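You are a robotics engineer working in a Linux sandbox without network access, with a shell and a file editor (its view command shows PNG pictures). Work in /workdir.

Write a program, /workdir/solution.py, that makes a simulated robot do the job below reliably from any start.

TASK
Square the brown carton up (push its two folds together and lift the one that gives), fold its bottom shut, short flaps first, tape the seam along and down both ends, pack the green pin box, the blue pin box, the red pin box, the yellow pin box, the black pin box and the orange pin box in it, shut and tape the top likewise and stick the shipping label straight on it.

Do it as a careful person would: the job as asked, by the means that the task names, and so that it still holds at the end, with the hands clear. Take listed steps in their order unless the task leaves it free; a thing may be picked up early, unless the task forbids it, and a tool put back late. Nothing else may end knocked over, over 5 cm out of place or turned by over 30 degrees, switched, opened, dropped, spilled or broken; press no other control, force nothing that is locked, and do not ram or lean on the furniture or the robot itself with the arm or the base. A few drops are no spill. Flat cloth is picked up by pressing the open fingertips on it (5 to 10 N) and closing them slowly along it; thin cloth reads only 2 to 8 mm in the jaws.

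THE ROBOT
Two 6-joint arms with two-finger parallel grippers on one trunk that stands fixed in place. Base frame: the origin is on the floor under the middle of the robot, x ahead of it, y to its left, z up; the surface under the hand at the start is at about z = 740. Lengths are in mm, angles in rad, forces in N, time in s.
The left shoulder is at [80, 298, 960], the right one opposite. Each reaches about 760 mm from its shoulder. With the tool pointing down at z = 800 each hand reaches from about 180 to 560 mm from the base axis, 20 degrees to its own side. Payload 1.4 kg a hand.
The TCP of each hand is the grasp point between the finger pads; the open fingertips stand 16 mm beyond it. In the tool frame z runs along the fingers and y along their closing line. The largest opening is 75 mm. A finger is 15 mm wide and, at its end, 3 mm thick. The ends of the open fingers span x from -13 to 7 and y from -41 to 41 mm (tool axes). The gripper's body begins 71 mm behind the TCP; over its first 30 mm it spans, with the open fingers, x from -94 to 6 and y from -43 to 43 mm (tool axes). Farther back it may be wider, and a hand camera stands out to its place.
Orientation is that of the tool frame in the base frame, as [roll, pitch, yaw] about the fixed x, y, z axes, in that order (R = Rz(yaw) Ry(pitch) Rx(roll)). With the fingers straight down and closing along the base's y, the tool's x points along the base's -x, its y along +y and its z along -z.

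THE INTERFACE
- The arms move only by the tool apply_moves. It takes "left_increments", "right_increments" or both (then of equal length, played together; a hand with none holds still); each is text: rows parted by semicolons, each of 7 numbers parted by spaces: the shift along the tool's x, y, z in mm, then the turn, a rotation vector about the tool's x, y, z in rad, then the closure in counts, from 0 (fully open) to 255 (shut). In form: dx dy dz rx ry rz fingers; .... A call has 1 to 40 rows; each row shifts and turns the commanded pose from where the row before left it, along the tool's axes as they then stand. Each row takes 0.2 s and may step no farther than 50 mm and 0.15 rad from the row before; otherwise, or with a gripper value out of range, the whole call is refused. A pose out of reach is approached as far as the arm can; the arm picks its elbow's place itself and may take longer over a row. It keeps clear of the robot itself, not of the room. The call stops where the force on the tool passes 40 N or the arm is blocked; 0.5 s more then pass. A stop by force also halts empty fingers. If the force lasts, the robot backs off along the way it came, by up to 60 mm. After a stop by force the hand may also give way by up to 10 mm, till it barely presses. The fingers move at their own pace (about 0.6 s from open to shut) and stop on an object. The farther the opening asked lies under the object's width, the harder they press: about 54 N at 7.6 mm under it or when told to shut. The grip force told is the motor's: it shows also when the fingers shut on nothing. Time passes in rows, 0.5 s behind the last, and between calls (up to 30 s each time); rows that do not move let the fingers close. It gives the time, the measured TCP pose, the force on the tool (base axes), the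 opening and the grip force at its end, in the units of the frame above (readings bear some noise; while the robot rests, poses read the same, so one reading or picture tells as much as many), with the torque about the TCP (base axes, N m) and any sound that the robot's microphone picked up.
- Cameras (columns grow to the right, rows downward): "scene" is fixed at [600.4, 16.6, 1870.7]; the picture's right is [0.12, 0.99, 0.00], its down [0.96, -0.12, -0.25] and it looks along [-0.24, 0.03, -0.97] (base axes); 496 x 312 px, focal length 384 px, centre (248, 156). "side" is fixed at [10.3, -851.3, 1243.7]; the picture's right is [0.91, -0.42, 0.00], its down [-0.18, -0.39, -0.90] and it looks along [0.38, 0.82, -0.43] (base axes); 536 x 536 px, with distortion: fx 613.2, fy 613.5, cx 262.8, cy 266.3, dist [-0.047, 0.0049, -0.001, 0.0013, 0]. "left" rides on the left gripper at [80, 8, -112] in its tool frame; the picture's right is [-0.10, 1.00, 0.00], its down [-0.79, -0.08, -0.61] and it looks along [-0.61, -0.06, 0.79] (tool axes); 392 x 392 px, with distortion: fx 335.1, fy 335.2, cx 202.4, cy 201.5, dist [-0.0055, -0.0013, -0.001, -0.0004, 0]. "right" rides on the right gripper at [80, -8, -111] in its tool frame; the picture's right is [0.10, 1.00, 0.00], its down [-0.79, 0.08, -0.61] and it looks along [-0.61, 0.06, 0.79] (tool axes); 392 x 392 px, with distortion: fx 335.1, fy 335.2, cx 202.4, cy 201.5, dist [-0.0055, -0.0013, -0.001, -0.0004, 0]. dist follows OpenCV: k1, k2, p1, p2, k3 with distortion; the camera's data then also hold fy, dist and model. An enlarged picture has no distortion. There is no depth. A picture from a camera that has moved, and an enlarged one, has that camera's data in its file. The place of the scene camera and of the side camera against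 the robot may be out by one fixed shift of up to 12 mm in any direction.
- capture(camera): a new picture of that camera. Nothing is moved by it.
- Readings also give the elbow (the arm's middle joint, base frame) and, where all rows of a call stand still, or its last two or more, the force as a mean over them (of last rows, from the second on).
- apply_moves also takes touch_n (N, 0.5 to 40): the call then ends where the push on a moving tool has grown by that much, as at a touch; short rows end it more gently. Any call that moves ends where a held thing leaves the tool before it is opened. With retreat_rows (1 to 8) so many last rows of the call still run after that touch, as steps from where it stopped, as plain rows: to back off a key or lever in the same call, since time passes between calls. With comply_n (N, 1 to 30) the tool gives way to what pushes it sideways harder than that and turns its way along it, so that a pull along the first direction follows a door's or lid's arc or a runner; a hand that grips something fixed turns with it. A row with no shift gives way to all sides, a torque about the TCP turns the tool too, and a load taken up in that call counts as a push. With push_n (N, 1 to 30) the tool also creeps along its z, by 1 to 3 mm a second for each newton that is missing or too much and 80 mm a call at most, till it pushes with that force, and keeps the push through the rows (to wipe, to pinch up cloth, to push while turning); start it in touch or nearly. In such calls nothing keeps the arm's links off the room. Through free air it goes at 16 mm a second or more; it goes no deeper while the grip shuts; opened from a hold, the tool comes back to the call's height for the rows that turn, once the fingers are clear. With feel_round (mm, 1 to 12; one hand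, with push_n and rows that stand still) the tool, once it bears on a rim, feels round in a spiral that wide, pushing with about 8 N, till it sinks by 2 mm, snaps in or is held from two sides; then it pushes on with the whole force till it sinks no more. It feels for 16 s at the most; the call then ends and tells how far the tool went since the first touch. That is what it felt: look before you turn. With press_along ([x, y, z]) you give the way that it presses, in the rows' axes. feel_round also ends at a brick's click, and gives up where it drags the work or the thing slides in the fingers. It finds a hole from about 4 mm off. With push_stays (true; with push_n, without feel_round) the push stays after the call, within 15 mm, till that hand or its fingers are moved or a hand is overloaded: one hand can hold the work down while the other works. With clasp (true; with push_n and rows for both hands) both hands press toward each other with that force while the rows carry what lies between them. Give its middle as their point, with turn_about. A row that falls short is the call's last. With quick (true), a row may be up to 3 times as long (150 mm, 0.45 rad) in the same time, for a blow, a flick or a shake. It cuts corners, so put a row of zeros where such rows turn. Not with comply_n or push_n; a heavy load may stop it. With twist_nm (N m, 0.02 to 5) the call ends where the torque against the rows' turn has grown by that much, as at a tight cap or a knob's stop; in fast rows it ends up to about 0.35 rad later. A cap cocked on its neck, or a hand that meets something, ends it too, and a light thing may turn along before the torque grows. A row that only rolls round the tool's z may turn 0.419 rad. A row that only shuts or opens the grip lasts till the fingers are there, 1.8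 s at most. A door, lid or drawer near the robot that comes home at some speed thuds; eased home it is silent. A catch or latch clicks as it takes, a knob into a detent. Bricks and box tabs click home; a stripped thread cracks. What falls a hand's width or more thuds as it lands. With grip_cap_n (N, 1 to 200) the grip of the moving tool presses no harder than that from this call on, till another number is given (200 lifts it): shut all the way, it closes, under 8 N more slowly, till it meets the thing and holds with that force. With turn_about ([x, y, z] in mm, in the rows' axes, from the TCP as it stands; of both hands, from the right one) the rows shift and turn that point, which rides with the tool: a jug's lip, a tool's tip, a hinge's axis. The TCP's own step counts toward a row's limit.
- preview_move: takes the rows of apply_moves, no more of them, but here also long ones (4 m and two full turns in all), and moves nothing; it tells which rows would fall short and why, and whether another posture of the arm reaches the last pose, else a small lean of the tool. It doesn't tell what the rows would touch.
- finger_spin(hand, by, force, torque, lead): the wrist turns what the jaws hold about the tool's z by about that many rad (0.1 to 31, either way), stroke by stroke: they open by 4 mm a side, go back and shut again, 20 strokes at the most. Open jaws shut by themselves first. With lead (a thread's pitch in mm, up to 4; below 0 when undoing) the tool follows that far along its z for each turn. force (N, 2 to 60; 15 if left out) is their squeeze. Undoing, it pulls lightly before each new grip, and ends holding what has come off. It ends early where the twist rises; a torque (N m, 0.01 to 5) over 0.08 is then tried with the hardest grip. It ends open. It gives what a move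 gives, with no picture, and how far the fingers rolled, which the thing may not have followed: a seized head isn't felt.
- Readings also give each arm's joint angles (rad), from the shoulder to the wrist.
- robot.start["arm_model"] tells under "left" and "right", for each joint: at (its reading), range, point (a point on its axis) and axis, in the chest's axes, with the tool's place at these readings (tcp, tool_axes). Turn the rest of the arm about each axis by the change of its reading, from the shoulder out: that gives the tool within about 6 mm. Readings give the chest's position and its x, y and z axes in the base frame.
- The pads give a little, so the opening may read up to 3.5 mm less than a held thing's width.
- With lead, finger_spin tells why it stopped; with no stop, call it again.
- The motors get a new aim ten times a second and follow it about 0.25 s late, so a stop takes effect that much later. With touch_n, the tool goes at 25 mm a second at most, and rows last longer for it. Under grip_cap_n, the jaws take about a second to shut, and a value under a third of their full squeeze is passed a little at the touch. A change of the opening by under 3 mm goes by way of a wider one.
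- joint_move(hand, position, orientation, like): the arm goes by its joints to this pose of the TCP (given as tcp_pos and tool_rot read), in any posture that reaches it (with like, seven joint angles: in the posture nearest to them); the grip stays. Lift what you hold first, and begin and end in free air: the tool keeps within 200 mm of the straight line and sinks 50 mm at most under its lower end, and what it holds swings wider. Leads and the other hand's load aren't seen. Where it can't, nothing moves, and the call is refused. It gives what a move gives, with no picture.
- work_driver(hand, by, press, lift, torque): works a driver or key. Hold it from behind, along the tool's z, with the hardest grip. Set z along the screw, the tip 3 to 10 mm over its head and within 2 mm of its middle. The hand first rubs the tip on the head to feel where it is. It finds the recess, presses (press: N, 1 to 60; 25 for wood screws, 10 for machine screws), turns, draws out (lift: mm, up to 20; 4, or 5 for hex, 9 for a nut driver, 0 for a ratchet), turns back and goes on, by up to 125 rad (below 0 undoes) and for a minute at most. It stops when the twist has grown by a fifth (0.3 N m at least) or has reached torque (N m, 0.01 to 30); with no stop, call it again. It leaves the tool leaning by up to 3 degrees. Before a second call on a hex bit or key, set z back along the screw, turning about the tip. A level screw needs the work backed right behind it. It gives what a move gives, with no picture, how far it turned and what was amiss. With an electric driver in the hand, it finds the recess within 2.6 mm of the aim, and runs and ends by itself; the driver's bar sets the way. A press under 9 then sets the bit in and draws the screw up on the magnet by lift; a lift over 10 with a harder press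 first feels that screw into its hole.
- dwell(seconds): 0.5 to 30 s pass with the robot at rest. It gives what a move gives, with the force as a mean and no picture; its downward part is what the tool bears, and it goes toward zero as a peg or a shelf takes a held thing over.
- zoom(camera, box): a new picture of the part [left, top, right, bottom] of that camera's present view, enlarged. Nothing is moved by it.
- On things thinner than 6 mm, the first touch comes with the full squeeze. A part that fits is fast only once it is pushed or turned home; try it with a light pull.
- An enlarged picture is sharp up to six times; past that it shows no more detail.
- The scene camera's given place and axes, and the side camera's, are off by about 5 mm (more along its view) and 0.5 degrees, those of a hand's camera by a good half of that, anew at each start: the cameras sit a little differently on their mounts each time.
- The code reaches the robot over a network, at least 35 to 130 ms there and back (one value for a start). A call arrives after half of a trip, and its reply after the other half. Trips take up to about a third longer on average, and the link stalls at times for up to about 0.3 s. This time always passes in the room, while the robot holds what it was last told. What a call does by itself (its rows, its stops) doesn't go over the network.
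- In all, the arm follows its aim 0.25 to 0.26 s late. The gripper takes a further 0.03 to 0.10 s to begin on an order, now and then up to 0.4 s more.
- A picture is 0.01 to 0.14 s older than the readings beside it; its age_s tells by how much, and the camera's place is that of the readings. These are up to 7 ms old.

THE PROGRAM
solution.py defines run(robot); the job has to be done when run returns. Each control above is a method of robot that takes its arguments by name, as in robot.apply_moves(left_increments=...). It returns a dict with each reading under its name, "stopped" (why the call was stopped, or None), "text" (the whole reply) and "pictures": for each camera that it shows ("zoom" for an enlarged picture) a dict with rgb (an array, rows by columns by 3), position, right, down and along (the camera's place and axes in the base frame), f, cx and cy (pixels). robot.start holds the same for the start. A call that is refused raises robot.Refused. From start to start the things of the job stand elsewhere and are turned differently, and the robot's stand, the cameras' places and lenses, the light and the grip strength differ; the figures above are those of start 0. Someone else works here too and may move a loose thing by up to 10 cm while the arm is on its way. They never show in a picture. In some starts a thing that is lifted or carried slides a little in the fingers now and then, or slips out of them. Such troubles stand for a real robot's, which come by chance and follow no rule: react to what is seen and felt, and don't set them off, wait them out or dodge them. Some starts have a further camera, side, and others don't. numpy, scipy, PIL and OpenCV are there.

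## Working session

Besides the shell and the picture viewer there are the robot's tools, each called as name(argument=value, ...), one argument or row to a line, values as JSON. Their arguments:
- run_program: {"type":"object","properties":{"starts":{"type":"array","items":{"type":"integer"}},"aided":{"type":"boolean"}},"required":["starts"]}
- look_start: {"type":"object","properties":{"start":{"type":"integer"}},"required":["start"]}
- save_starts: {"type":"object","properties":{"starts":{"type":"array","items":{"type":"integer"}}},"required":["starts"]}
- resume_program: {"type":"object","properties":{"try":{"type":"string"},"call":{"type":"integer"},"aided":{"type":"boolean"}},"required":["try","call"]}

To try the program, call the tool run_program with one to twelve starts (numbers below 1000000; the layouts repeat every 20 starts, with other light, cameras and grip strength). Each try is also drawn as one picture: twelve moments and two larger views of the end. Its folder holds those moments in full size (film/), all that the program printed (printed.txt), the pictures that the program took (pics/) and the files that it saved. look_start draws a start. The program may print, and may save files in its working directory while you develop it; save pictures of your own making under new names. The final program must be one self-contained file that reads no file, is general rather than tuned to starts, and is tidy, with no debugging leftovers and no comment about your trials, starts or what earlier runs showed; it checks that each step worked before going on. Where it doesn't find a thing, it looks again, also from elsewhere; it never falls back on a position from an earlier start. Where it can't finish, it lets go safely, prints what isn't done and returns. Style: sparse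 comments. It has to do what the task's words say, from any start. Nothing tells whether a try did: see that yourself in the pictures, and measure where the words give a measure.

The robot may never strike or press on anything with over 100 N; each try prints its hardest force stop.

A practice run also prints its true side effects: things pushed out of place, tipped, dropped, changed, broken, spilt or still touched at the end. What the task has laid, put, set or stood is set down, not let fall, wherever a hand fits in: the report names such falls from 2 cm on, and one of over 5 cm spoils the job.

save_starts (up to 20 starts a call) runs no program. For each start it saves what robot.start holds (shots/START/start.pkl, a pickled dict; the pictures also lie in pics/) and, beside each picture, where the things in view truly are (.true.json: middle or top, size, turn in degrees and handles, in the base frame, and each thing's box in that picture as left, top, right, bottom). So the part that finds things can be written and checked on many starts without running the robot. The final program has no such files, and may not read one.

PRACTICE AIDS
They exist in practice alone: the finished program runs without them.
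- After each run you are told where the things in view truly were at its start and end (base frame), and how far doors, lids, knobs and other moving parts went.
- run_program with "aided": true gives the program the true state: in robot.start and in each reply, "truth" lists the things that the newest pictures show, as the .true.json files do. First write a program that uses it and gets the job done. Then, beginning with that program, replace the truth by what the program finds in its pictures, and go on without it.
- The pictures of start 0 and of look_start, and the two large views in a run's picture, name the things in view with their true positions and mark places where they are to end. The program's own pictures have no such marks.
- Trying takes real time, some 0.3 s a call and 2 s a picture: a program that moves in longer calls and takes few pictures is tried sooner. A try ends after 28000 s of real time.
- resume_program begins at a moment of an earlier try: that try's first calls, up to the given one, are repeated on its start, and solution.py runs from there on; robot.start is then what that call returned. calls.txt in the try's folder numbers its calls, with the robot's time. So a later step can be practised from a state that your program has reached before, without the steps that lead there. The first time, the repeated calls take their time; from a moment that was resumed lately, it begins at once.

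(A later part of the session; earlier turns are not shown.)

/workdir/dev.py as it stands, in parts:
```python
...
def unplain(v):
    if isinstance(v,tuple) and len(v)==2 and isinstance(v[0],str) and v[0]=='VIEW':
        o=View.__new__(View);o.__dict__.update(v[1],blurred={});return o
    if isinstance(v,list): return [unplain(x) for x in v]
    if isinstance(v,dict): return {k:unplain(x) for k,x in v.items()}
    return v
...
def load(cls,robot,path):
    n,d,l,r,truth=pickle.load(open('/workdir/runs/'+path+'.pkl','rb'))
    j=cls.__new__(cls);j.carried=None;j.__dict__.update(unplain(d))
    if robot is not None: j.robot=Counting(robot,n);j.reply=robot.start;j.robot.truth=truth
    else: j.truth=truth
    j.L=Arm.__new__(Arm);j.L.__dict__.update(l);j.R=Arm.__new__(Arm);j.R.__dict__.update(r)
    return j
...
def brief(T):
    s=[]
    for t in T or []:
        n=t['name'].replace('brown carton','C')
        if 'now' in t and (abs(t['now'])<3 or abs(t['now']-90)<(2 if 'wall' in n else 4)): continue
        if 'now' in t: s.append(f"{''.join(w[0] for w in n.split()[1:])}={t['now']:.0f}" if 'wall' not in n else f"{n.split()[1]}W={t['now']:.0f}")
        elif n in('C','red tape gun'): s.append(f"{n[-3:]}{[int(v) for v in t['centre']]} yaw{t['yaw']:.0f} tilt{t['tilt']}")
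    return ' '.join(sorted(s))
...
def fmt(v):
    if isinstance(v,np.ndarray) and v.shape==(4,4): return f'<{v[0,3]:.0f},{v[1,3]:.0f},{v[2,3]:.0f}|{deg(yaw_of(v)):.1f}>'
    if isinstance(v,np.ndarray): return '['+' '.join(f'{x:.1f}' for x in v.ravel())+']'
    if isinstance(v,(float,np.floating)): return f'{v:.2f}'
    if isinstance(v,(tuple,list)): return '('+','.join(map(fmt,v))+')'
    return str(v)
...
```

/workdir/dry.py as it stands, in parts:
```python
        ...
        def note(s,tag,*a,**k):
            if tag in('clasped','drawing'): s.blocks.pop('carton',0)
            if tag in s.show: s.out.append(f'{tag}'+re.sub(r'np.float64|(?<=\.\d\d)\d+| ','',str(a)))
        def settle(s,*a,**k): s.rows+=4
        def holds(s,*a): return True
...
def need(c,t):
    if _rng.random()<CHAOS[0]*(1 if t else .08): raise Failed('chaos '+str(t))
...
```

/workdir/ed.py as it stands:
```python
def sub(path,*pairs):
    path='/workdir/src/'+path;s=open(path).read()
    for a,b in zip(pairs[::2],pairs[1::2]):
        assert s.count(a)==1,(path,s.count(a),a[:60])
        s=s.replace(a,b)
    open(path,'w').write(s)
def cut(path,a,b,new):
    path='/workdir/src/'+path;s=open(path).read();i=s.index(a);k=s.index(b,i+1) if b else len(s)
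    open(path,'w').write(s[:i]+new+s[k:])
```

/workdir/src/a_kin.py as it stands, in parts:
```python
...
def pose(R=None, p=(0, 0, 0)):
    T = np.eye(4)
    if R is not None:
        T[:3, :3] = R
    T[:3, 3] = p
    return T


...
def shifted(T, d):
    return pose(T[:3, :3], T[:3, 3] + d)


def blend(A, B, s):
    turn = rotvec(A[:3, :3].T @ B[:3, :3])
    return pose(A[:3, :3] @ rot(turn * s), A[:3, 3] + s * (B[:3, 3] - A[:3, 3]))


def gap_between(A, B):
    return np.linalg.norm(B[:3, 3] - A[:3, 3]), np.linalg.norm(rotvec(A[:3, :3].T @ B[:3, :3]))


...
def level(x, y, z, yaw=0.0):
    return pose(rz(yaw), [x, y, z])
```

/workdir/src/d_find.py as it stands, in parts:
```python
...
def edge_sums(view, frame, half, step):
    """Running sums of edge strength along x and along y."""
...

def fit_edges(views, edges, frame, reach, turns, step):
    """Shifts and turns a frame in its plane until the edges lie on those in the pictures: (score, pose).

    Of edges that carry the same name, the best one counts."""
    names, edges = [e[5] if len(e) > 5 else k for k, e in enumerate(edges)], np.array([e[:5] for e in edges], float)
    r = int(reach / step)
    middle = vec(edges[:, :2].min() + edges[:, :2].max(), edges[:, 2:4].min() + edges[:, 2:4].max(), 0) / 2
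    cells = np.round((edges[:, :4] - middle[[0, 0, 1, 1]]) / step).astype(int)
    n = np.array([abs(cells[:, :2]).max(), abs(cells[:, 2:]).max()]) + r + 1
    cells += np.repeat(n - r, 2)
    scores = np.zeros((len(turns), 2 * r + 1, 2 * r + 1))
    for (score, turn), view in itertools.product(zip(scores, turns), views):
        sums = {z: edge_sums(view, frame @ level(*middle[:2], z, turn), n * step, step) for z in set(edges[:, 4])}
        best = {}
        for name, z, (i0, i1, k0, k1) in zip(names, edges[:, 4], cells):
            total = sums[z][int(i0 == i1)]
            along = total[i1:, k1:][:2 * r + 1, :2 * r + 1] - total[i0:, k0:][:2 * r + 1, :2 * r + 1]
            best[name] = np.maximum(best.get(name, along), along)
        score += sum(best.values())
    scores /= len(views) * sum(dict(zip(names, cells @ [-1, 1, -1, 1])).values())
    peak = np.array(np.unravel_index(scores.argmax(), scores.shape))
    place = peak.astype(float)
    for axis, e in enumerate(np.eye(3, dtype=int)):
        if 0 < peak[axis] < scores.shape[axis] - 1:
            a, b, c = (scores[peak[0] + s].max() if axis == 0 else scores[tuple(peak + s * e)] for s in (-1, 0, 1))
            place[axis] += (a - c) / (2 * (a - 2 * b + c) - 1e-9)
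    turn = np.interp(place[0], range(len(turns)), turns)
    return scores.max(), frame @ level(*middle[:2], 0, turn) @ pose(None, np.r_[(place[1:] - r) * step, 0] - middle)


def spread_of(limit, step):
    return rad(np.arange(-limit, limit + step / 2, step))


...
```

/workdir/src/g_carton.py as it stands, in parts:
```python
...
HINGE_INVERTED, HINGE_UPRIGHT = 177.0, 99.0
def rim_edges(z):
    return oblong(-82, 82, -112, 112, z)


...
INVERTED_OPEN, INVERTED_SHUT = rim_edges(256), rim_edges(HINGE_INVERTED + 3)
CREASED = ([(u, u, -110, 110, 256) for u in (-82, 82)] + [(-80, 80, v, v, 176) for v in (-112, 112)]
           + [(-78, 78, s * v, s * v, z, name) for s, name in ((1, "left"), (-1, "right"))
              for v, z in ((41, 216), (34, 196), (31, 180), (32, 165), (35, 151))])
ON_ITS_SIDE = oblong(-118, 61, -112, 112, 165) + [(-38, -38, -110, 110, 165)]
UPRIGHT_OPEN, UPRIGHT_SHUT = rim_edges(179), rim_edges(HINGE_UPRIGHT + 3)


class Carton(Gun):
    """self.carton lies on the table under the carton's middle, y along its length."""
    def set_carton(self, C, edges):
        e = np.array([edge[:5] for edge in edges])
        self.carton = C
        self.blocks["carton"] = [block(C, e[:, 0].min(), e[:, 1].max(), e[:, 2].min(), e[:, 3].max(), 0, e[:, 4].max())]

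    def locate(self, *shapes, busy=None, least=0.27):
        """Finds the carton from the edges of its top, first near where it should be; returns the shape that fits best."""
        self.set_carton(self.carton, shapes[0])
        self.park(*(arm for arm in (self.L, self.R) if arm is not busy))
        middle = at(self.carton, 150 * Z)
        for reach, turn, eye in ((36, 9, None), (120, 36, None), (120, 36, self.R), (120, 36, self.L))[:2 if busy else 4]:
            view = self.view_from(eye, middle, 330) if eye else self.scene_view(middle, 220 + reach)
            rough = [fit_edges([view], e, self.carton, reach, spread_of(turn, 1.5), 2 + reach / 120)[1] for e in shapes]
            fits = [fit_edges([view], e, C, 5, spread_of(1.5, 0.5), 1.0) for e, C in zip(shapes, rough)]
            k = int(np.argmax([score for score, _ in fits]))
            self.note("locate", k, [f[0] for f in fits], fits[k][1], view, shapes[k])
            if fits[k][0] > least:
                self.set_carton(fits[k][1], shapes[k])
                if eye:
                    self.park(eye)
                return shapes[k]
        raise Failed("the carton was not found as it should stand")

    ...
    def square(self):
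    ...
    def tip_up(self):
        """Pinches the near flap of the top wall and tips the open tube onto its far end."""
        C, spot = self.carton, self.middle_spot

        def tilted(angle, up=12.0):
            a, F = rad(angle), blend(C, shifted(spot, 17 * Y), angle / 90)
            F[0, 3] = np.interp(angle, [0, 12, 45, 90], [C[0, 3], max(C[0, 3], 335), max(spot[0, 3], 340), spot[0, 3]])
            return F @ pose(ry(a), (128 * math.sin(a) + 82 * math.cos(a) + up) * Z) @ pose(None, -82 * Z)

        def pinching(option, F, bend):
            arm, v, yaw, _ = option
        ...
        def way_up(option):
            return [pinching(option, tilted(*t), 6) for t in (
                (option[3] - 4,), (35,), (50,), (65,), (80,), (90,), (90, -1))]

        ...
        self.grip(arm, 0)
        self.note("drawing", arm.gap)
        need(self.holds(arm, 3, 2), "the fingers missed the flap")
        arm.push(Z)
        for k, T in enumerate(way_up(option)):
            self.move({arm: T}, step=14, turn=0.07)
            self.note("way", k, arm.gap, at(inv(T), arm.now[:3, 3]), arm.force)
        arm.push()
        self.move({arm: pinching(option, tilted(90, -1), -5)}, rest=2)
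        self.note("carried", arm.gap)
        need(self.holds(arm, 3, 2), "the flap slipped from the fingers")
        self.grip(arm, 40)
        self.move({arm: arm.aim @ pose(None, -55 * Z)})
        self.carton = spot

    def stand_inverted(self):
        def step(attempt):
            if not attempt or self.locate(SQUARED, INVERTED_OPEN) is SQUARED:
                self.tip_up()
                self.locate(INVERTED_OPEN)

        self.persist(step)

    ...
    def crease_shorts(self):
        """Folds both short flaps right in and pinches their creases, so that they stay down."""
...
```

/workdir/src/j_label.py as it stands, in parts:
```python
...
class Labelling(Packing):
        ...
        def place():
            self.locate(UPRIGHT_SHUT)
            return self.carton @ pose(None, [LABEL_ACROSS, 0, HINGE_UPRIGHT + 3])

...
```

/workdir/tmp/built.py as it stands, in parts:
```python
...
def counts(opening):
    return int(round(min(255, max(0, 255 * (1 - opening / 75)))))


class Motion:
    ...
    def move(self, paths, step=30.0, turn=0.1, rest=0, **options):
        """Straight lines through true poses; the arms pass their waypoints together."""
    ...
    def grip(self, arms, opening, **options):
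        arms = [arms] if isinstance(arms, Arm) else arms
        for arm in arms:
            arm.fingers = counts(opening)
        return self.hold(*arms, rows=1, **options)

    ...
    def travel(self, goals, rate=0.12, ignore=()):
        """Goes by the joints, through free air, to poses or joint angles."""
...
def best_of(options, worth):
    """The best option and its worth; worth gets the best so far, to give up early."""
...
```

```bash
cd /workdir && cat > tmp/e.py <<'EOF'
from ed import *
sub('d_find.py','''def fit_edges(views, edges, frame, reach, turns, step):
    """Shifts and turns a frame in its plane until the edges lie on those in the pictures: (score, pose).

    Of edges that carry the same name, the best one counts."""
''','''def skewed(angle):
    """Leans the x axis toward -y."""
    return pose(np.column_stack([rz(-angle)[:, 0], Y, Z]))


def fit_edges(views, edges, frame, reach, turns, step, skew=0.0):
    """Shifts and turns a frame in its plane until the edges lie on those in the pictures: (score, pose).

    Of edges that carry the same name, the best one counts."""
''','''        sums = {z: edge_sums(view, frame @ level(*middle[:2], z, turn), n * step, step) for z in set(edges[:, 4])}
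''','''        sums = {z: edge_sums(view, frame @ level(*middle[:2], z, turn) @ skewed(skew), n * step, step)
                for z in set(edges[:, 4])}
''','''    return scores.max(), frame @ level(*middle[:2], 0, turn) @ pose(None, np.r_[(place[1:] - r) * step, 0] - middle)
''','''    shift = at(skewed(skew), np.r_[(place[1:] - r) * step, 0])
    return scores.max(), frame @ level(*middle[:2], 0, turn) @ pose(None, shift - middle)


def fit_carton(view, edges, guess, reach, turn, skews=(0.0,)):
    """First roughly, then finely: (score, pose, skew)."""
    def best(frame, reach, turns, step, skews):
        return max(((*fit_edges([view], edges, frame, reach, turns, step, s), s) for s in skews), key=lambda fit: fit[0])

    _, frame, skew = best(guess, reach, spread_of(turn, 1.5), 2 + reach / 120, skews)
    return best(frame, 5, spread_of(1.5, 0.5), 1.0, skew + spread_of(2, 1) if len(skews) > 1 else skews)
''')
EOF
PYTHONPATH=. python3 tmp/e.py; cat > tmp/t.py <<'EOF'
exec(open('/workdir/dev.py').read())
import glob,re
for k in (0,4,9,15,16,17):
  fs=sorted(glob.glob(f'runs/056_start{k}/v_*.pkl'),key=lambda f:int(re.findall(r'v_(\d+)',f)[0]))
  for f in fs[:7]:
    v,e,C,C0,T=pickle.load(open(f,'rb'));v=unplain(v)
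    t=time.time()
    a=fit_carton(v,INVERTED_OPEN,C0,36,9,rad(np.arange(-9,25,3)));t1=time.time()-t
    w=fit_carton(v,INVERTED_OPEN,C0,120,36,rad(np.arange(-9,25,3))) if v.side==0 and 0 else a
    b=fit_carton(v,SQUARED,C0,120,36)
    print(k,f[-9:],v.side,f'inv {a[0]:.2f}',fmt(a[1]),f'skew {deg(a[2]):.0f} t{t1:.1f} | sq {b[0]:.2f}',brief([t for t in T if 'gun' not in t['name']]))
EOF
python3 tmp/t.py
```

```text
0 /v_94.pkl 0 inv 0.35 <411,16,740|0.1> skew -6 t0.7 | sq 0.35 C[437, 54, 742] yaw-84 tilt0
0 v_119.pkl 0 inv 0.57 <366,-33,740|-0.0> skew 17 t0.6 | sq 0.22 C[292, -8, 869] yaw-90 tilt90 rightW=73
0 v_120.pkl 0 inv 0.52 <366,-33,740|0.1> skew 17 t0.4 | sq 0.21 C[292, -8, 869] yaw-90 tilt90 rightW=73
0 v_133.pkl 0 inv 0.30 <326,14,740|0.4> skew 2 t0.5 | sq 0.24 C[362, -3, 869] yaw-100 tilt90
0 v_138.pkl 0 inv 0.28 <324,-1,740|0.4> skew 13 t0.5 | sq 0.24 C[362, -3, 869] yaw-100 tilt90
0 v_151.pkl 0 inv 0.27 <323,7,740|0.1> skew 16 t0.6 | sq 0.21 C[383, -8, 869] yaw-93 tilt90
0 v_152.pkl 0 inv 0.29 <324,7,740|-0.3> skew 13 t0.5 | sq 0.22 C[383, -8, 869] yaw-93 tilt90
4 v_106.pkl 0 inv 0.26 <319,-14,740|5.1> skew -2 t0.6 | sq 0.32 C[311, -12, 742] yaw-84 tilt0 rightW=82
4 v_132.pkl 0 inv 0.43 <328,-21,740|0.1> skew 16 t0.6 | sq 0.20 C[249, -9, 869] yaw-89 tilt90 rightW=76
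4 v_133.pkl 0 inv 0.40 <328,-20,740|-0.1> skew 15 t0.5 | sq 0.18 C[249, -9, 869] yaw-89 tilt90 rightW=76
4 v_135.pkl 1 inv 0.24 <297,-11,740|-0.5> skew 16 t0.4 | sq 0.17 C[249, -9, 869] yaw-89 tilt90 backW=104 leftW=76 rightW=76
4 v_137.pkl -1 inv 0.34 <331,-25,740|0.8> skew 15 t0.5 | sq 0.11 C[249, -9, 869] yaw-89 tilt90 backW=104 leftW=76 rightW=76
4 v_144.pkl 0 inv 0.43 <328,-21,740|0.2> skew 16 t0.5 | sq 0.20 C[249, -9, 869] yaw-89 tilt90 rightW=76
4 v_145.pkl 0 inv 0.40 <328,-20,740|-0.1> skew 15 t0.4 | sq 0.20 C[249, -9, 869] yaw-89 tilt90 rightW=76
9 v_126.pkl 0 inv 0.23 <345,63,740|1.6> skew 16 t0.4 | sq 0.33 C[338, 67, 742] yaw-89 tilt0 leftW=84
9 v_152.pkl 0 inv 0.44 <330,-20,740|0.2> skew 17 t0.4 | sq 0.14 C[251, -1, 869] yaw-90 tilt90 rightW=75
9 v_153.pkl 0 inv 0.41 <330,-20,740|0.0> skew 17 t0.4 | sq 0.13 C[251, -1, 869] yaw-90 tilt90 rightW=75
9 v_155.pkl 1 inv 0.28 <329,-21,740|1.2> skew 16 t0.7 | sq 0.11 C[251, -1, 869] yaw-90 tilt90 backW=105 rightW=75
9 v_157.pkl -1 inv 0.42 <332,-18,740|0.6> skew 17 t0.8 | sq 0.16 C[251, -1, 869] yaw-90 tilt90 backW=105 leftW=75 rightW=75
9 v_164.pkl 0 inv 0.44 <330,-20,740|0.2> skew 17 t0.7 | sq 0.14 C[251, -1, 869] yaw-90 tilt90 rightW=75
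9 v_165.pkl 0 inv 0.41 <330,-20,740|-0.0> skew 17 t0.6 | sq 0.13 C[251, -1, 869] yaw-90 tilt90 rightW=75
15 v_103.pkl 0 inv 0.31 <297,-133,740|5.8> skew 2 t0.6 | sq 0.31 C[320, -92, 742] yaw-84 tilt0 backW=98 rightW=82
15 v_130.pkl 0 inv 0.44 <339,-42,740|-0.7> skew 17 t0.7 | sq 0.17 C[263, -16, 869] yaw-91 tilt90 rightW=73
15 v_131.pkl 0 inv 0.38 <342,-43,740|-1.2> skew 16 t0.6 | sq 0.17 C[263, -16, 869] yaw-91 tilt90 rightW=73
15 v_133.pkl 1 inv 0.27 <315,-37,740|-0.3> skew 16 t0.7 | sq 0.17 C[263, -16, 869] yaw-91 tilt90 backW=107 leftW=73 rightW=73
15 v_135.pkl -1 inv 0.42 <342,-42,740|-0.7> skew 16 t0.7 | sq 0.10 C[263, -16, 869] yaw-91 tilt90 backW=107 leftW=73 rightW=73
15 v_142.pkl 0 inv 0.44 <339,-42,740|-0.7> skew 17 t0.5 | sq 0.17 C[263, -16, 869] yaw-91 tilt90 rightW=73
15 v_143.pkl 0 inv 0.38 <342,-43,740|-0.6> skew 17 t0.4 | sq 0.18 C[263, -16, 869] yaw-91 tilt90 rightW=73
16 v_103.pkl 0 inv 0.26 <420,57,740|-8.4> skew -1 t0.3 | sq 0.38 C[429, 77, 742] yaw-98 tilt0
16 v_130.pkl 0 inv 0.52 <361,-33,740|0.0> skew 10 t0.5 | sq 0.22 C[280, -23, 869] yaw-90 tilt90 rightW=80
16 v_131.pkl 0 inv 0.49 <361,-34,740|0.2> skew 10 t0.6 | sq 0.20 C[280, -23, 869] yaw-90 tilt90 rightW=80
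16 v_133.pkl 1 inv 0.23 <358,-32,740|-1.9> skew 8 t0.6 | sq 0.11 C[280, -23, 869] yaw-90 tilt90 backW=100 leftW=80 rightW=80
16 v_135.pkl -1 inv 0.31 <364,-35,740|0.5> skew 10 t0.6 | sq 0.12 C[280, -23, 869] yaw-90 tilt90 backW=100 leftW=80 rightW=80
16 v_142.pkl 0 inv 0.52 <361,-33,740|0.0> skew 10 t0.5 | sq 0.22 C[280, -23, 869] yaw-90 tilt90 rightW=80
16 v_162.pkl 0 inv 0.28 <368,-40,740|1.7> skew 2 t0.5 | sq 0.20 C[286, -55, 869] yaw-88 tilt90 rbf=34 rightW=87
17 /v_95.pkl 0 inv 0.28 <464,-3,740|-0.1> skew 7 t0.5 | sq 0.37 
17 v_108.pkl 0 inv 0.27 <418,18,740|-7.1> skew 0 t0.4 | sq 0.35 
17 v_133.pkl 0 inv 0.22 <465,-5,740|-0.2> skew 5 t0.6 | sq 0.12 C[371, -15, 869] yaw-107 tilt90 rightW=78
17 v_134.pkl 0 inv 0.20 <464,-4,740|-0.1> skew 5 t0.5 | sq 0.12 C[371, -15, 869] yaw-107 tilt90 rightW=78
17 v_136.pkl 1 inv 0.17 <455,-68,740|-10.5> skew 17 t0.7 | sq 0.14 C[371, -15, 869] yaw-107 tilt90 backW=102 leftW=78 rightW=78
17 v_138.pkl -1 inv 0.14 <458,-23,740|-10.5> skew 23 t0.6 | sq 0.09 C[371, -15, 869] yaw-107 tilt90 backW=102 leftW=78 rightW=78
17 v_145.pkl 0 inv 0.22 <465,-5,740|-0.2> skew 5 t0.4 | sq 0.12 C[371, -15, 869] yaw-107 tilt90 rightW=78
```

```bash
cd /workdir && grep -n "INVERTED_OPEN" src/*.py | grep -v "^src/g_carton.py:2[0-9]:"; cat t_d.py; cat all20.sh; sed -n '/def squaring_spot/,/def /p;/def middle_spot/,/^$/p' src/*.py
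```

```text
src/g_carton.py:385:            if not attempt or self.locate(SQUARED, INVERTED_OPEN) is SQUARED:
src/g_carton.py:387:                self.locate(INVERTED_OPEN)
src/g_carton.py:413:                self.locate(INVERTED_OPEN, CREASED)
src/g_carton.py:415:            need(self.locate(CREASED, INVERTED_OPEN) is CREASED, "the short flaps do not stay down")
exec(open('dry.py').read())
for k in map(int,sys.argv[2:]):
    j=start(Labelling,k,('clasp',) if 'v' in sys.argv[1] else ());j.gun_home=j.gun;j.plan_spots();print(k,j.leaflet[:2,3],fmt(j.work_spot));m=sys.argv[1];CHAOS[0]=.09*('x' in m)
    j.gun_spot=j.parking_spot(j.squaring_spot(6));j.stage('move_gun',j.gun_spot);j.carton=j.squaring_spot();j.stage('clear_work_spot')
    if 'q' in m: j.stage('square');j.stage('stand_inverted');j.stage('fold_bottom_shorts')
    if 'b' in m: j.set_carton(j.middle_spot,CREASED);j.stage('seal_bottom')
    if 'u' in m: j.carton=j.work_spot;j.stage('stand_upright')
    if 'p' in m: j.carton=j.middle_spot;j.stage('pack')
    if 't' in m: j.set_carton(j.packing_spot,UPRIGHT_OPEN);j.stage('seal_top')
    if 'l' in m: j.carton=j.work_spot;j.look_for_label=lambda:j.park(j.R);j.stage('ready_label');j.stage('stick_label');j.stage('return_gun')
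#!/bin/bash
# all20.sh MODES [layouts]
cd /workdir; m=$1; shift; L=(${@:-0 1 2 3 4 5 6 7 8 9 10 11 12 13 14 15 16 17 18 19}); A=(); B=()
for i in ${!L[@]}; do if ((i%2)); then B+=(${L[$i]}); else A+=(${L[$i]}); fi; done
export OMP_NUM_THREADS=1 OPENBLAS_NUM_THREADS=1
python3 t_d.py $m ${A[@]} > tmp/o1 2>&1 & python3 t_d.py $m ${B[@]} > tmp/o2 2>&1; wait; cat tmp/o1 tmp/o2
    def squaring_spot(self, slack=0.0):
        """Where the flat carton should lie, with room for the hands at its folds."""
        here = self.carton

        def worth(F, _):
```

```bash
cd /workdir && cat dry.py; cat src/f_gun.py
```

```text
# kinematic dry run: reports least joint margin and clearance per stage
exec(open('/workdir/dev.py').read())
import re
def dry(cls):
    class Dry(cls):
        def play(s,plans,**k):
            f=sys._getframe()
            while f.f_code.co_name in('play','move','travel','hold','grip','park','roll','succeeds'): f=f.f_back
            s.tag=f'{f.f_code.co_name}:{f.f_lineno}'
            for i in range(len(next(iter(plans.values())))):
                for a,p in plans.items():
                    a.cmd=p[i];q,m=ik(a.side,p[i]);bc=a.balls(q);s.rec(a.name[0]+':own',a.own_room(q)-3);s.rec(a.name[0]+':cmast',outside(bc[4:],[MAST])+8,'/%d'%(4+np.argmin([outside(b[None],[MAST]) for b in bc[4:]])) if outside(bc[4:],[MAST])<0 else '');a.q=q-a.give(q-a.give(q));a.read=fk(a.side,a.q);s.rec('m'+a.name[0],m,'/j%d'%(np.minimum(q-Q_LOW,Q_HIGH-q).argmin()+1) if m>min(np.minimum(q-Q_LOW,Q_HIGH-q))-1e-6 else '/far')
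                s.rows+=1
                if s.rows%2==0:
                    A,B=s.L.balls(),s.R.balls();D=np.linalg.norm(A[:,None,:3]-B[:,:3],axis=2)-A[:,3:]-B[:,3];s.rec('arms',D.min(),'/%d,%d'%np.unravel_index(D.argmin(),D.shape))
                    for a in plans:
                        b=a.balls()
                        for n,bs in {**s.blocks}.items():
                            bb=b[4:] if n not in('carton','table','gun')+tuple(COLOURS) else np.vstack([b[4:19],b[20:22],b[[24,27]]])
                            s.rec(a.name[0]+':'+n,outside(bb,bs))
            s.rows+=3
            for a in plans: a.gap=75*(1-a.fingers/255)
        def rec(s,k,v,x=''):
            if v<s.least.get(k,(1e9,))[0]: s.least[k]=(v,s.tag+x)
        def note(s,tag,*a,**k):
            if tag in('clasped','drawing'): s.blocks.pop('carton',0)
            if tag in s.show: s.out.append(f'{tag}'+re.sub(r'np.float64|(?<=\.\d\d)\d+| ','',str(a)))
        def settle(s,*a,**k): s.rows+=4
        def holds(s,*a): return True
        def gave_way(s,*a): return True
        def locate(s,*e,busy=None,least=0): s.set_carton(s.carton,e[0]);s.park(*[a for a in(s.L,s.R) if a is not busy]);return e[0]
        def clasping(s,*a): return True
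        def lies_at(s,*a): return True
        def hand_view(s,*a): return s.scene
        def scene_view(s,*a): return s.scene
        def look_for_box(s,n):
            s.park(s.L)
            if n not in s.boxes: s.set_box(n,level(*s.on_table(-60,480),770))
        def look_for_flat(s,r): s.park(s.L,s.R);s.blocks['carton']=flat_blocks(s.carton)
        def look_for_gun(s): s.park(s.R)
        def stage(s,name,*a):
            s.least={};s.tag='';s.out=[];s.rows=0;t0=time.time()
            try: getattr(s,name)(*a)
            except Failed as e: print('gave up',name,e);s.withdraw(s.R,s.L)
            bad=[f'{k}={v:.2f}@{t}' if k in('ml','mr') else f'{k}={v:.0f}@{t}' for k,(v,t) in s.least.items() if v<{'ml':.06,'mr':.06,'arms':35}.get(k,3) and not(name in('fold_bottom_shorts','seal_bottom','seal_top','pack') and k.endswith(':carton'))]
            if bad or s.out: print('  ',name,f'{s.rows/5:.0f}s cpu{time.time()-t0:.0f}',*bad,*s.out)
    return Dry
def start(cls,k,show=()):
    j=lay(dry(cls),k);j.show=show;j.packed=[];j.carried=None;j.reply={"text":""}
    for a in(j.L,j.R): a.q=PARK.copy();a.cmd=a.read=a.last=fk(a.side,PARK)
    return j
gun_stays=lambda *a:True
find_boxes=lambda *a:{}
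fit_edges=lambda v,e,f,*a:(1,f)
_need=need
CHAOS=[0];_rng=np.random.default_rng(1)
def need(c,t):
    if _rng.random()<CHAOS[0]*(1 if t else .08): raise Failed('chaos '+str(t))
find_label=lambda *a:None


GUN_WEIGHT, GUN_MIDDLE, HANDLE_WIDTH = 4.8, vec(-125, 45, 0), 21.5


def gun_grasp(tilt, way):
    """The tool in the gun's frame; way is +1 with the camera toward the nose, -1 toward the handle's end."""
    return pose(axes(ry(-rad(tilt)) @ -Z, way * X), [-188 + 2 * way, 33.3, -2])


TAPING_GRASP = gun_grasp(20, 1)
PLAIN_GRASPS = [gun_grasp(tilt, -1) for tilt in (25, 15, 35, 4)]


def outline(frame, x0, x1, y0, y1, z=15.0):
    """Points along the sides of an oblong, as balls."""
    corners = [(x0, y0), (x1, y0), (x1, y1), (x0, y1), (x0, y0)]
    points = np.vstack([np.linspace(a, b, 12) for a, b in zip(corners, corners[1:])])
    return placed(frame, np.c_[points, np.tile([z, 0], (len(points), 1))])


class Layout(Sight):
    """Chooses where on the table each step is done."""

    def inside_table(self, points):
        x, y, _ = at(inv(self.leaflet), points).T
        return min(x.min() + 335, y.min() + 575, 510 - y.max())

    def from_boxes(self, balls):
        return outside(balls, [b for name in COLOURS for b in self.blocks.get(name, [])] + [MAST])

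    def squaring_spot(self, slack=0.0):
        """Where the flat carton should lie, with room for the hands at its folds."""
        here = self.carton

        def worth(F, _):
            fold = np.vstack([outline(F, -128, 128, 60, 112), outline(F, -20, 60, 112, 135)])
            right = at(F, -286 * Y)
            lacks = [self.from_boxes(outline(F, -128, 128, -272, 112)) - 25, self.from_boxes(fold) - 42,
                     outside(outline(F, -128, 128, -272, 112, 5), self.blocks["leaflet"]) - 8,
                     F[0, 3] - 305, right[0] - np.interp(right[1], [-450, -300], [345, 305]), (440 - F[0, 3]) / 2,
                     self.inside_table(at(F, [[-40, -110, 0], [-40, 110, 0]])), (F[0, 3] - F[1, 3] - 275) / 3]
            far, turn = gap_between(F, here)
            return np.minimum(lacks, 0).sum() - 0.05 * far - 10 * turn - slack * (F is not here)

        return best_of([here] + [level(here[0, 3] + x, here[1, 3] + y, TABLE, yaw_of(here) * k) for k in (1, 0.5, 0)
                                 for x in range(-40, 101, 10) for y in range(-90, 21, 10)], worth)[0]

    def plan_spots(self):
        """Where the carton is shut and taped (the gun must clear the mast), turned over, and packed."""
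        foot = self.leaflet[0, 3]
        x = np.clip(380, foot - 230, foot - 134)
        y, yaw = (np.interp(x, [337, 355, 380, 420], a) for a in ([-160, -145, -110, -80], [26, 31, 39, 47]))
        self.work_spot = level(x, y, TABLE, rad(yaw))
        x = np.clip(330, foot - 220, foot - 150)
        self.middle_spot = level(x, -40, TABLE)
        across = math.sqrt(438 ** 2 - (x - 60) ** 2)
        self.packing_spot = level(x, 300 - across, TABLE, math.atan2(x - 60, across))

    def parking_spot(self, flat):
        """A place for the gun, out of the way and turned so that the hand can take it either way round."""
        things = self.things(("table", "gun")) + flat_blocks(flat)
        fold = [block(flat, -40, 70, -300, -270, 0, 200)]
        carton = [block(self.work_spot, -83, 83, -113, 113, 0, 200)]

        def worth(G, floor):
            balls = placed(G, GUN_PLAN)
            values = [(outside(balls, things) - 4) / 25, outside(balls, fold) / 25, outside(balls, carton) / 130,
                      (self.inside_table(at(G, [GUN_MIDDLE])) - 10) / 60]
            bonus = 0.1 * np.minimum(values, 1.5).sum()
            for grasps in ([TAPING_GRASP], PLAIN_GRASPS):
                if min(1, *values) + bonus > floor:
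                    values.append(1.3 * self.grasp_for([G], grasps, floor / 1.3 - bonus)[1])
            return min(1, *values) + bonus

        options = [level(*self.on_table(x, y), TABLE + 29, rad(yaw)) @ pose(None, -GUN_MIDDLE)
                   for x in range(-320, 70, 20) for y in range(-560, -230, 20) for yaw in range(-135, 136, 10)]
        return best_of([G for G in options if self.R.margin(G @ TAPING_GRASP) > 0.05], worth)[0]

    def grasp_for(self, places, grasps, floor=-math.inf):
        return best_of(grasps, lambda H, best: self.ease(self.R, [shifted(G @ H, h * Z) for G in places for h in (0, 80)],
                                                         ("arm", "gun", "table"), max(best, floor)))


class Gun(Layout):
    def look_for_gun(self):
        middle = at(self.gun, [-140, 45, 0])
        self.park(self.R)
        self.set_gun(self.seek("tape gun", find_gun, middle, (230, 230), [self.scene_view(middle, 280)]))

    def take_gun(self, grasps, bound_for=()):
        R = self.R
        self.look_for_gun()
        looked_twice = False
        for _ in range(4):
            H, ease = self.grasp_for([self.gun, *bound_for], grasps)
            T, middle = self.gun @ H, at(self.gun, [-140, 45, 0])
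            R.fingers = counts(50)
            self.travel({R: shifted(T, 80 * Z)})
            self.move({R: shifted(T, 50 * Z)})
            self.settle(R)
            view, before = self.scene_view(middle, 280), self.gun
            self.note("above", ease, gun_stays(view, before), view)
            if gun_stays(view, before) or looked_twice:
                break
            self.look_for_gun()
            looked_twice = gap_between(before, self.gun)[0] < 8
        if self.gun_home is None:
            self.gun_home = self.gun
        need(not self.move({R: T}, step=15, touch_n=18), "the hand met something over the tape gun")
        self.settle(R, tries=2)
        self.grip(R, 0, grip_cap_n=200)
        need(self.holds(R, HANDLE_WIDTH), "the tape gun's handle was missed")
        self.grasp, R.held = H, placed(inv(H), GUN_BALLS)
        R.loads["weight"] = GUN_WEIGHT * Z, at(inv(H), GUN_MIDDLE)
        del self.blocks["gun"]
        self.move({R: shifted(T, 70 * Z)}, step=15)
        need(self.holds(R, HANDLE_WIDTH), "the tape gun slipped from the fingers")

    def lay_gun(self, G):
        R, T = self.R, G @ self.grasp
        self.travel({R: shifted(T, 70 * Z)})
        self.move({R: shifted(T, 25 * Z)})
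        self.settle(R)
        self.move({R: T}, step=8)
        R.loads, R.held = {}, None
        self.move({R: T}, rest=2)
        self.set_gun(G)
        self.grip(R, 50)
        self.move({R: shifted(T, 80 * Z)})

    def put_gun_down(self):
        """Lays the gun on its spot if it is still in the hand."""
        R = self.R
        for _ in range(3):
            if "gun" not in self.blocks and self.holds(R, HANDLE_WIDTH):
                succeeds(self.lay_gun, self.gun_spot)
        if "gun" not in self.blocks:
            self.set_gun(level(*at(R.now @ inv(self.grasp), GUN_MIDDLE)[:2], TABLE + 29) @ pose(None, -GUN_MIDDLE))
            super().withdraw(R)

    def withdraw(self, *arms):
        R = self.R
        if R in arms and "gun" not in self.blocks:
            R.push()
            R.last = None
            succeeds(self.move, {R: shifted(R.now, 50 * Z)})
            self.put_gun_down()
        super().withdraw(*arms)

    def move_gun(self, G):
        def step(_):
            self.take_gun(PLAIN_GRASPS, [G])
            self.lay_gun(G)
            self.look_for_gun()
            far, turn = gap_between(self.gun @ pose(None, GUN_MIDDLE), G @ pose(None, GUN_MIDDLE))
            self.note("gun", far, deg(turn))
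            need(far < 20 and turn < 0.2, "the tape gun does not lie where it should")

        self.persist(step, 4)

    def park_gun(self):
        self.plan_spots()
        self.gun_spot = self.parking_spot(self.squaring_spot(6))
        self.move_gun(self.gun_spot)
```

```bash
cd /workdir && cat > tmp/e.py <<'EOF'
from ed import *
sub('g_carton.py','''            rough = [fit_edges([view], e, self.carton, reach, spread_of(turn, 1.5), 2 + reach / 120)[1] for e in shapes]
            fits = [fit_edges([view], e, C, 5, spread_of(1.5, 0.5), 1.0) for e, C in zip(shapes, rough)]
            k = int(np.argmax([score for score, _ in fits]))
            self.note("locate", k, [f[0] for f in fits], fits[k][1], view, shapes[k])
            if fits[k][0] > least:
                self.set_carton(fits[k][1], shapes[k])
''','''            fits = [fit_carton(view, e, self.carton, reach, turn, SKEWS if e is INVERTED_OPEN else [0]) for e in shapes]
            scores = [fit[0] - 0.06 * (e is INVERTED_OPEN) for e, fit in zip(shapes, fits)]
            k = int(np.argmax(scores))
            self.note("locate", k, scores, deg(fits[k][2]), fits[k][1], view, shapes[k])
            if scores[k] > least:
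                _, C, self.skew = fits[k]
                self.set_carton(C, shapes[k])
''','''UPRIGHT_OPEN, UPRIGHT_SHUT = rim_edges(179), rim_edges(HINGE_UPRIGHT + 3)
''','''UPRIGHT_OPEN, UPRIGHT_SHUT = rim_edges(179), rim_edges(HINGE_UPRIGHT + 3)
# Until its short flaps are folded in, the standing tube may be out of square by this much.
SKEWS = rad(np.arange(-9, 28, 3))
''','''    def stand_inverted(self):
''','''    def true_up(self):
        """Pinches both long flaps of the standing tube and slides its walls square."""
        arms, shares = (self.L, self.R), np.linspace(0, 1, 5)
        path = [(blend(self.carton, self.middle_spot, s), (1 - 1.05 * s) * self.skew) for s in shares]

        def pinching(arm, option, k, up=0.0):
            (u, v, lean), (C, skew) = option, path[k]
            place = at(skewed(skew), [arm.side * u, -arm.side * v, 234 + up])
            return C @ tip(place, rx(arm.side * rad(lean)) @ -Z, -arm.side * Y)

        def worth(option, floor):
            cost = abs(option[2] - 35) / 200
            return min(self.ease(arm, [pinching(arm, option, *p) for p in ((0, 42), (0,), (-1,), (-1, 60))],
                                 ("arm", "carton"), floor + cost) for arm in arms) - cost

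        def hands(k, up=0.0):
            return {arm: pinching(arm, option, k, up) for arm in arms}

        option, ease = best_of(itertools.product((81.5, -81.5), (70, 50, 85), (35, 20, 50)), worth)
        self.note("clasp", option, ease)
        self.L.fingers = self.R.fingers = counts(44)
        self.travel(hands(0, 42))
        self.settle(*arms)
        self.move(hands(0), step=15)
        self.grip(arms, 0)
        self.note("drawing", self.L.gap, self.R.gap)
        need(all(self.holds(arm, 3, 2) for arm in arms), "the fingers missed a long flap")
        self.move({arm: [pinching(arm, option, k) for k in range(len(path))] for arm in arms}, step=8, turn=0.05, rest=2)
        self.settle(*arms, tries=2)
        self.grip(arms, 44)
        self.move(hands(-1, 60))
        self.carton = self.middle_spot

    def stand_inverted(self):
''','''                self.locate(INVERTED_OPEN, CREASED)
            self.crease_shorts()
''','''                self.locate(INVERTED_OPEN, CREASED)
            for _ in range(3):
                if abs(self.skew) > rad(3.5) or gap_between(self.carton, self.middle_spot)[0] > 40:
                    self.true_up()
                    self.locate(INVERTED_OPEN)
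            self.crease_shorts()
''','def tilted(angle, up=12.0):','def tilted(angle, up=22.0):','''                (option[3] - 4,), (35,), (50,), (65,), (80,), (90,), (90, -1))]''','''                (option[3] - 4, 12), (35,), (50,), (65,), (80,), (90,), (90, 2))]''','pinching(option, tilted(90, -1), -5)','pinching(option, tilted(90, 0), 0)','F = rad(angle), blend(C, shifted(spot, 17 * Y), angle / 90)','F = rad(angle), blend(C, shifted(spot, 8 * Y), angle / 90)')
EOF
PYTHONPATH=. python3 tmp/e.py; sed -i 's/def locate(s,\*e,busy=None,least=0): s.set_carton/def locate(s,*e,busy=None,least=0): s.skew=rad(15) if s.stagename=="stand_inverted" else 0;s.set_carton/; s/s.least={};s.tag=/s.stagename=name;s.least={};s.tag=/' dry.py; time ./all20.sh qv | cut -c1-260
```

```text
0 [588.7  40.3] <380,-110,740|39.0>
   stand_inverted 29s cpu1 clasp('right',(0,45,25),(0.35))
   fold_bottom_shorts 37s cpu1 arms=27@crease_shorts:486/24,27 clasp((-81.5,70,50),0.92)
2 [475. -18.] <341,-157,740|27.1>
   move_gun 23s cpu0 r:gun=-3@lay_gun:129
   stand_inverted 27s cpu1 clasp('right',(30,45,25),0.33)
   fold_bottom_shorts 39s cpu1 arms=26@crease_shorts:486/24,27 clasp((81.5,70,50),0.92)
4 [471.  -64.9] <337,-160,740|26.0>
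   move_gun 23s cpu0 r:gun=-3@take_gun:110
   square 66s cpu2 l:red=-5@open_flat:162
   stand_inverted 27s cpu0 clasp('left',(30,45,30),0.25)
   fold_bottom_shorts 39s cpu1 arms=26@crease_shorts:486/24,27 clasp((81.5,70,50),0.92)
6 [ 487.4 -137.2] <353,-146,740|30.6>
   clear_work_spot 38s cpu1 clasp('restage','black',1.0,1.0) clasp('restage','green',1.0,(0.93))
   stand_inverted 28s cpu1 clasp('left',(0,45,25),0.38)
   fold_bottom_shorts 39s cpu1 arms=26@crease_shorts:486/24,27 clasp((81.5,50,50),0.92)
8 [595.   32.8] <380,-110,740|39.0>
   square 65s cpu2 l:green=-3@open_flat:162
   stand_inverted 29s cpu1 clasp('right',(30,45,25),0.33)
   fold_bottom_shorts 37s cpu1 arms=27@crease_shorts:486/24,27 clasp((-81.5,70,50),0.92)
10 [487.  -98.2] <353,-147,740|30.4>
   clear_work_spot 43s cpu1 clasp('restage','black',1.0,1.0) clasp('restage','red',1.0,1.0)
   stand_inverted 28s cpu1 clasp('left',(0,45,25),0.38)
   fold_bottom_shorts 39s cpu1 arms=26@crease_shorts:486/24,27 clasp((81.5,50,50),0.92)
12 [540.4  82.7] <380,-110,740|39.0>
   move_gun 26s cpu0 r:gun=-3@lay_gun:129
   stand_inverted 27s cpu0 clasp('right',(0,45,20),0.46)
   fold_bottom_shorts 39s cpu1 arms=26@crease_shorts:486/24,27 clasp((81.5,50,50),0.92)
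14 [490.  -37.1] <356,-144,740|31.3>
   move_gun 22s cpu0 r:gun=3@lay_gun:129
   square 66s cpu2 l:red=-0@open_flat:162
   stand_inverted 27s cpu0 clasp('right',(30,45,25),0.33)
   fold_bottom_shorts 39s cpu1 arms=26@crease_shorts:486/24,27 clasp((81.5,50,50),0.92)
16 [580.    4.4] <380,-110,740|39.0>
   move_gun 24s cpu0 r:feeder=-3@take_gun:117
   square 65s cpu2 ml=-0.04@break_in:208/far l:red=2@open_flat:162
   stand_inverted 28s cpu1 clasp('right',(0,45,20),0.46)
   fold_bottom_shorts 37s cpu1 arms=27@crease_shorts:486/24,27 clasp((-81.5,70,50),0.92)
18 [591.2 -87.9] <380,-110,740|39.0>
   clear_work_spot 21s cpu0 clasp('restage','red',1.0,(0.47))
   stand_inverted 28s cpu1 clasp('left',(60,45,25),0.28)
   fold_bottom_shorts 37s cpu1 arms=27@crease_shorts:486/24,27 clasp((-81.5,70,50),0.92)
1 [583.    5.1] <380,-110,740|39.0>
   stand_inverted 29s cpu0 clasp('right',(0,45,20),0.46)
   fold_bottom_shorts 37s cpu1 arms=27@crease_shorts:486/24,27 clasp((-81.5,70,50),0.92)
3 [545.2  28.6] <380,-110,740|39.0>
   square 66s cpu2 l:orange=-2@open_flat:162
   stand_inverted 28s cpu1 clasp('right',(30,45,25),0.33)
   fold_bottom_shorts 39s cpu1 arms=26@crease_shorts:486/24,27 clasp((81.5,50,50),0.92)
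5 [544.4  31.5] <380,-110,740|39.0>
   square 66s cpu2 l:orange=2@open_flat:162
   stand_inverted 28s cpu1 clasp('right',(0,45,20),(0.43))
   fold_bottom_shorts 39s cpu1 arms=26@crease_shorts:486/24,27 clasp((81.5,50,50),0.92)
7 [535.  -88.7] <380,-110,740|39.0>
   clear_work_spot 16s cpu1 clasp('restage','red',1.0,1.0)
   stand_inverted 30s cpu1 clasp('left',(0,45,20),0.46)
   fold_bottom_shorts 39s cpu1 arms=26@crease_shorts:486/24,27 clasp((81.5,50,50),0.92)
9 [471.6  79.2] <338,-160,740|26.2>
   move_gun 25s cpu0 r:gun=-3@lay_gun:129
   stand_inverted 27s cpu1 clasp('right',(30,45,25),0.33)
   fold_bottom_shorts 39s cpu1 arms=26@crease_shorts:486/24,27 clasp((81.5,70,50),0.92)
11 [580.  -43.5] <380,-110,740|39.0>
   move_gun 22s cpu0 r:wall=-14@take_gun:117
   square 66s cpu2 l:red=-4@open_flat:162
   stand_inverted 28s cpu0 clasp('right',(30,45,25),0.33)
   fold_bottom_shorts 37s cpu1 arms=27@crease_shorts:486/24,27 clasp((-81.5,70,50),0.92)
13 [520.   82.2] <380,-110,740|39.0>
   stand_inverted 29s cpu1 clasp('right',(30,45,25),0.33)
   fold_bottom_shorts 39s cpu1 arms=26@crease_shorts:486/24,27 clasp((81.5,50,50),0.92)
15 [ 491.4 -119.7] <357,-142,740|31.8>
   clear_work_spot 17s cpu0 clasp('restage','red',1.0,1.0)
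   stand_inverted 29s cpu1 clasp('left',(-60,45,35),0.11)
   fold_bottom_shorts 39s cpu1 arms=26@crease_shorts:486/24,27 clasp((81.5,50,50),0.92)
17 [651.6 -32.2] <422,-80,740|47.0>
   square 65s cpu2 l:red=3@open_flat:162
   stand_inverted 30s cpu1 mr=0.05@tip_up:368/j3 clasp('right',(0,60,20),(-0.43))
   fold_bottom_shorts 38s cpu1 mr=-0.25@true_up:416/far arms=26@crease_shorts:486/24,27 clasp((81.5,50,50),(-0.87))
19 [580.   65.9] <380,-110,740|39.0>
   square 65s cpu2 l:green=-5@open_flat:162
   stand_inverted 30s cpu0 clasp('right',(0,45,20),0.46)
   fold_bottom_shorts 37s cpu1 arms=27@crease_shorts:486/24,27 clasp((-81.5,70,50),0.92)
real	1m24.845s
user	2m46.969s
sys	0m0.267s
```

```bash
cd /workdir && cat > tmp/e.py <<'EOF'
from ed import *
cut('g_carton.py','    def true_up(self):','        self.L.fingers = self.R.fingers = counts(44)','''    def true_up(self):
        """Pinches both long flaps of the standing tube and slides its walls square."""
        arms, shares = (self.L, self.R), np.linspace(0, 1, 5)
        path = [(blend(self.carton, self.standing_spot, s), (1 - 1.05 * s) * self.skew) for s in shares]

        def pinching(arm, option, k, up=0.0):
            (u, (v, lean), pitch), (C, skew) = option, path[k]
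            way = ry(-rad(pitch)) @ rx(arm.side * rad(lean))
            return C @ tip(at(skewed(skew), [u, -arm.side * v, 234 + up]), way @ -Z, way @ Y * -arm.side)

        def choose(arm, u):
            def worth(option, floor):
                cost = abs(option[1][1] - 35) / 200 + option[2] / 40
                poses = [pinching(arm, option, *place) for place in ((0, 40), (0,), (-1,), (-1, 45))]
                return self.ease(arm, poses, ("arm", "carton"), floor + cost) - cost

            return best_of(itertools.product([u], ((70, 35), (85, 20), (55, 50), (35, 60)), (0, 7, 14)), worth)

        def hands(k, up=0.0):
            return {arm: pinching(arm, chosen[arm][0], k, up) for arm in arms}

        chosen, ease = best_of([{arm: choose(arm, arm.side * u) for arm in arms} for u in (81.5, -81.5)],
                               lambda pair, _: min(worth for _, worth in pair.values()))
        self.note("clasp", list(chosen.values()), ease)
''')
sub('g_carton.py','self.travel(hands(0, 42))','self.travel(hands(0, 40))','self.move({arm: [pinching(arm, option, k) for k in range(len(path))] for arm in arms}, step=8, turn=0.05, rest=2)','self.move({arm: [hands(k)[arm] for k in range(len(path))] for arm in arms}, step=8, turn=0.05, rest=2)','''        self.move(hands(-1, 60))
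        self.carton = self.middle_spot''','''        self.move(hands(-1, 45))
        self.set_carton(self.standing_spot, INVERTED_OPEN)''','gap_between(self.carton, self.middle_spot)[0] > 40','gap_between(self.carton, self.standing_spot)[0] > 40','C, spot = self.carton, self.middle_spot','C, spot = self.carton, self.standing_spot','''        self.move({arm: arm.aim @ pose(None, -55 * Z)})
        self.carton = spot''','''        self.move({arm: shifted(arm.aim @ pose(None, -40 * Z), 30 * Z)})
        self.set_carton(spot, INVERTED_OPEN)''')
sub('f_gun.py','''        x = np.clip(330, foot - 220, foot - 150)
''','''        self.standing_spot = level(np.clip(335, foot - 243, foot - 150), -40, TABLE)
        x = np.clip(330, foot - 220, foot - 150)
''')
EOF
PYTHONPATH=. python3 tmp/e.py; sed -i "s/j.set_carton(j.middle_spot,CREASED)/j.set_carton(j.standing_spot,CREASED)/" t_d.py; time ./all20.sh qv 17 15 0 4 16 18| cut -c1-260
```

```text
17 [651.6 -32.2] <422,-80,740|47.0>
   square 65s cpu3 l:red=3@open_flat:162
   stand_inverted 30s cpu1 mr=0.05@tip_up:376/j4 clasp('right',(0,45,20),(-0.19))
   fold_bottom_shorts 37s cpu1 arms=27@crease_shorts:490/24,27 clasp([((81.5,(55,50),0),0.92),((-81.5,(70,35),0),1.0)],0.92)
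0 [588.7  40.3] <380,-110,740|39.0>
   stand_inverted 30s cpu0 clasp('right',(0,45,25),(0.35))
   fold_bottom_shorts 39s cpu1 arms=26@crease_shorts:490/24,27 clasp([((-81.5,(70,35),0),1.0),((81.5,(55,50),0),0.92)],0.92)
16 [580.    4.4] <380,-110,740|39.0>
   move_gun 24s cpu0 r:feeder=-3@take_gun:118
   square 65s cpu2 ml=-0.04@break_in:208/far l:red=2@open_flat:162
   stand_inverted 28s cpu1 clasp('right',(0,45,20),0.46)
   fold_bottom_shorts 39s cpu1 arms=26@crease_shorts:490/24,27 clasp([((-81.5,(70,35),0),1.0),((81.5,(55,50),0),0.92)],0.92)
15 [ 491.4 -119.7] <357,-142,740|31.8>
   clear_work_spot 17s cpu0 clasp('restage','red',1.0,1.0)
   stand_inverted 27s cpu1 clasp('left',(-30,45,35),(0.06))
   fold_bottom_shorts 39s cpu1 arms=26@crease_shorts:490/24,27 clasp([((-81.5,(70,35),0),1.0),((81.5,(55,50),0),0.92)],0.92)
4 [471.  -64.9] <337,-160,740|26.0>
   move_gun 23s cpu0 r:gun=-3@take_gun:111
   square 66s cpu2 l:red=-5@open_flat:162
   stand_inverted 27s cpu1 clasp('left',(30,45,30),0.25)
   fold_bottom_shorts 39s cpu1 arms=26@crease_shorts:490/24,27 clasp([((81.5,(70,35),0),(0.98)),((-81.5,(70,35),0),1.0)],(0.98))
18 [591.2 -87.9] <380,-110,740|39.0>
   clear_work_spot 21s cpu0 clasp('restage','red',1.0,(0.47))
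   stand_inverted 27s cpu1 clasp('left',(-30,45,25),(0.31))
   fold_bottom_shorts 39s cpu1 arms=26@crease_shorts:490/24,27 clasp([((-81.5,(70,35),0),1.0),((81.5,(55,50),0),0.92)],0.92)
real	0m25.521s
user	0m50.290s
sys	0m0.225s
```

```bash
cd /workdir && sed -n '/past 140/,/CHECKPOINT square/p' runs/056_start17/log.txt | cut -c1-200; grep -h " locate " runs/053_start{12,15,17,18}/log.txt | cut -c1-100 | awk '{print $2,$4,$5,$6,$8}' | column -c 200
```

```text
166s #91 past 140 [4.1 -10.5 10.2] [-2.2 -2.9 3.9] 
174s #95 locate 0 (0.37) <449,32,740|0.4> from <441,37,740|0.7> gun[380, -391, 769] yaw45 tilt0
CHECKPOINT square call 95 t 174.5bash: column: command not found
```

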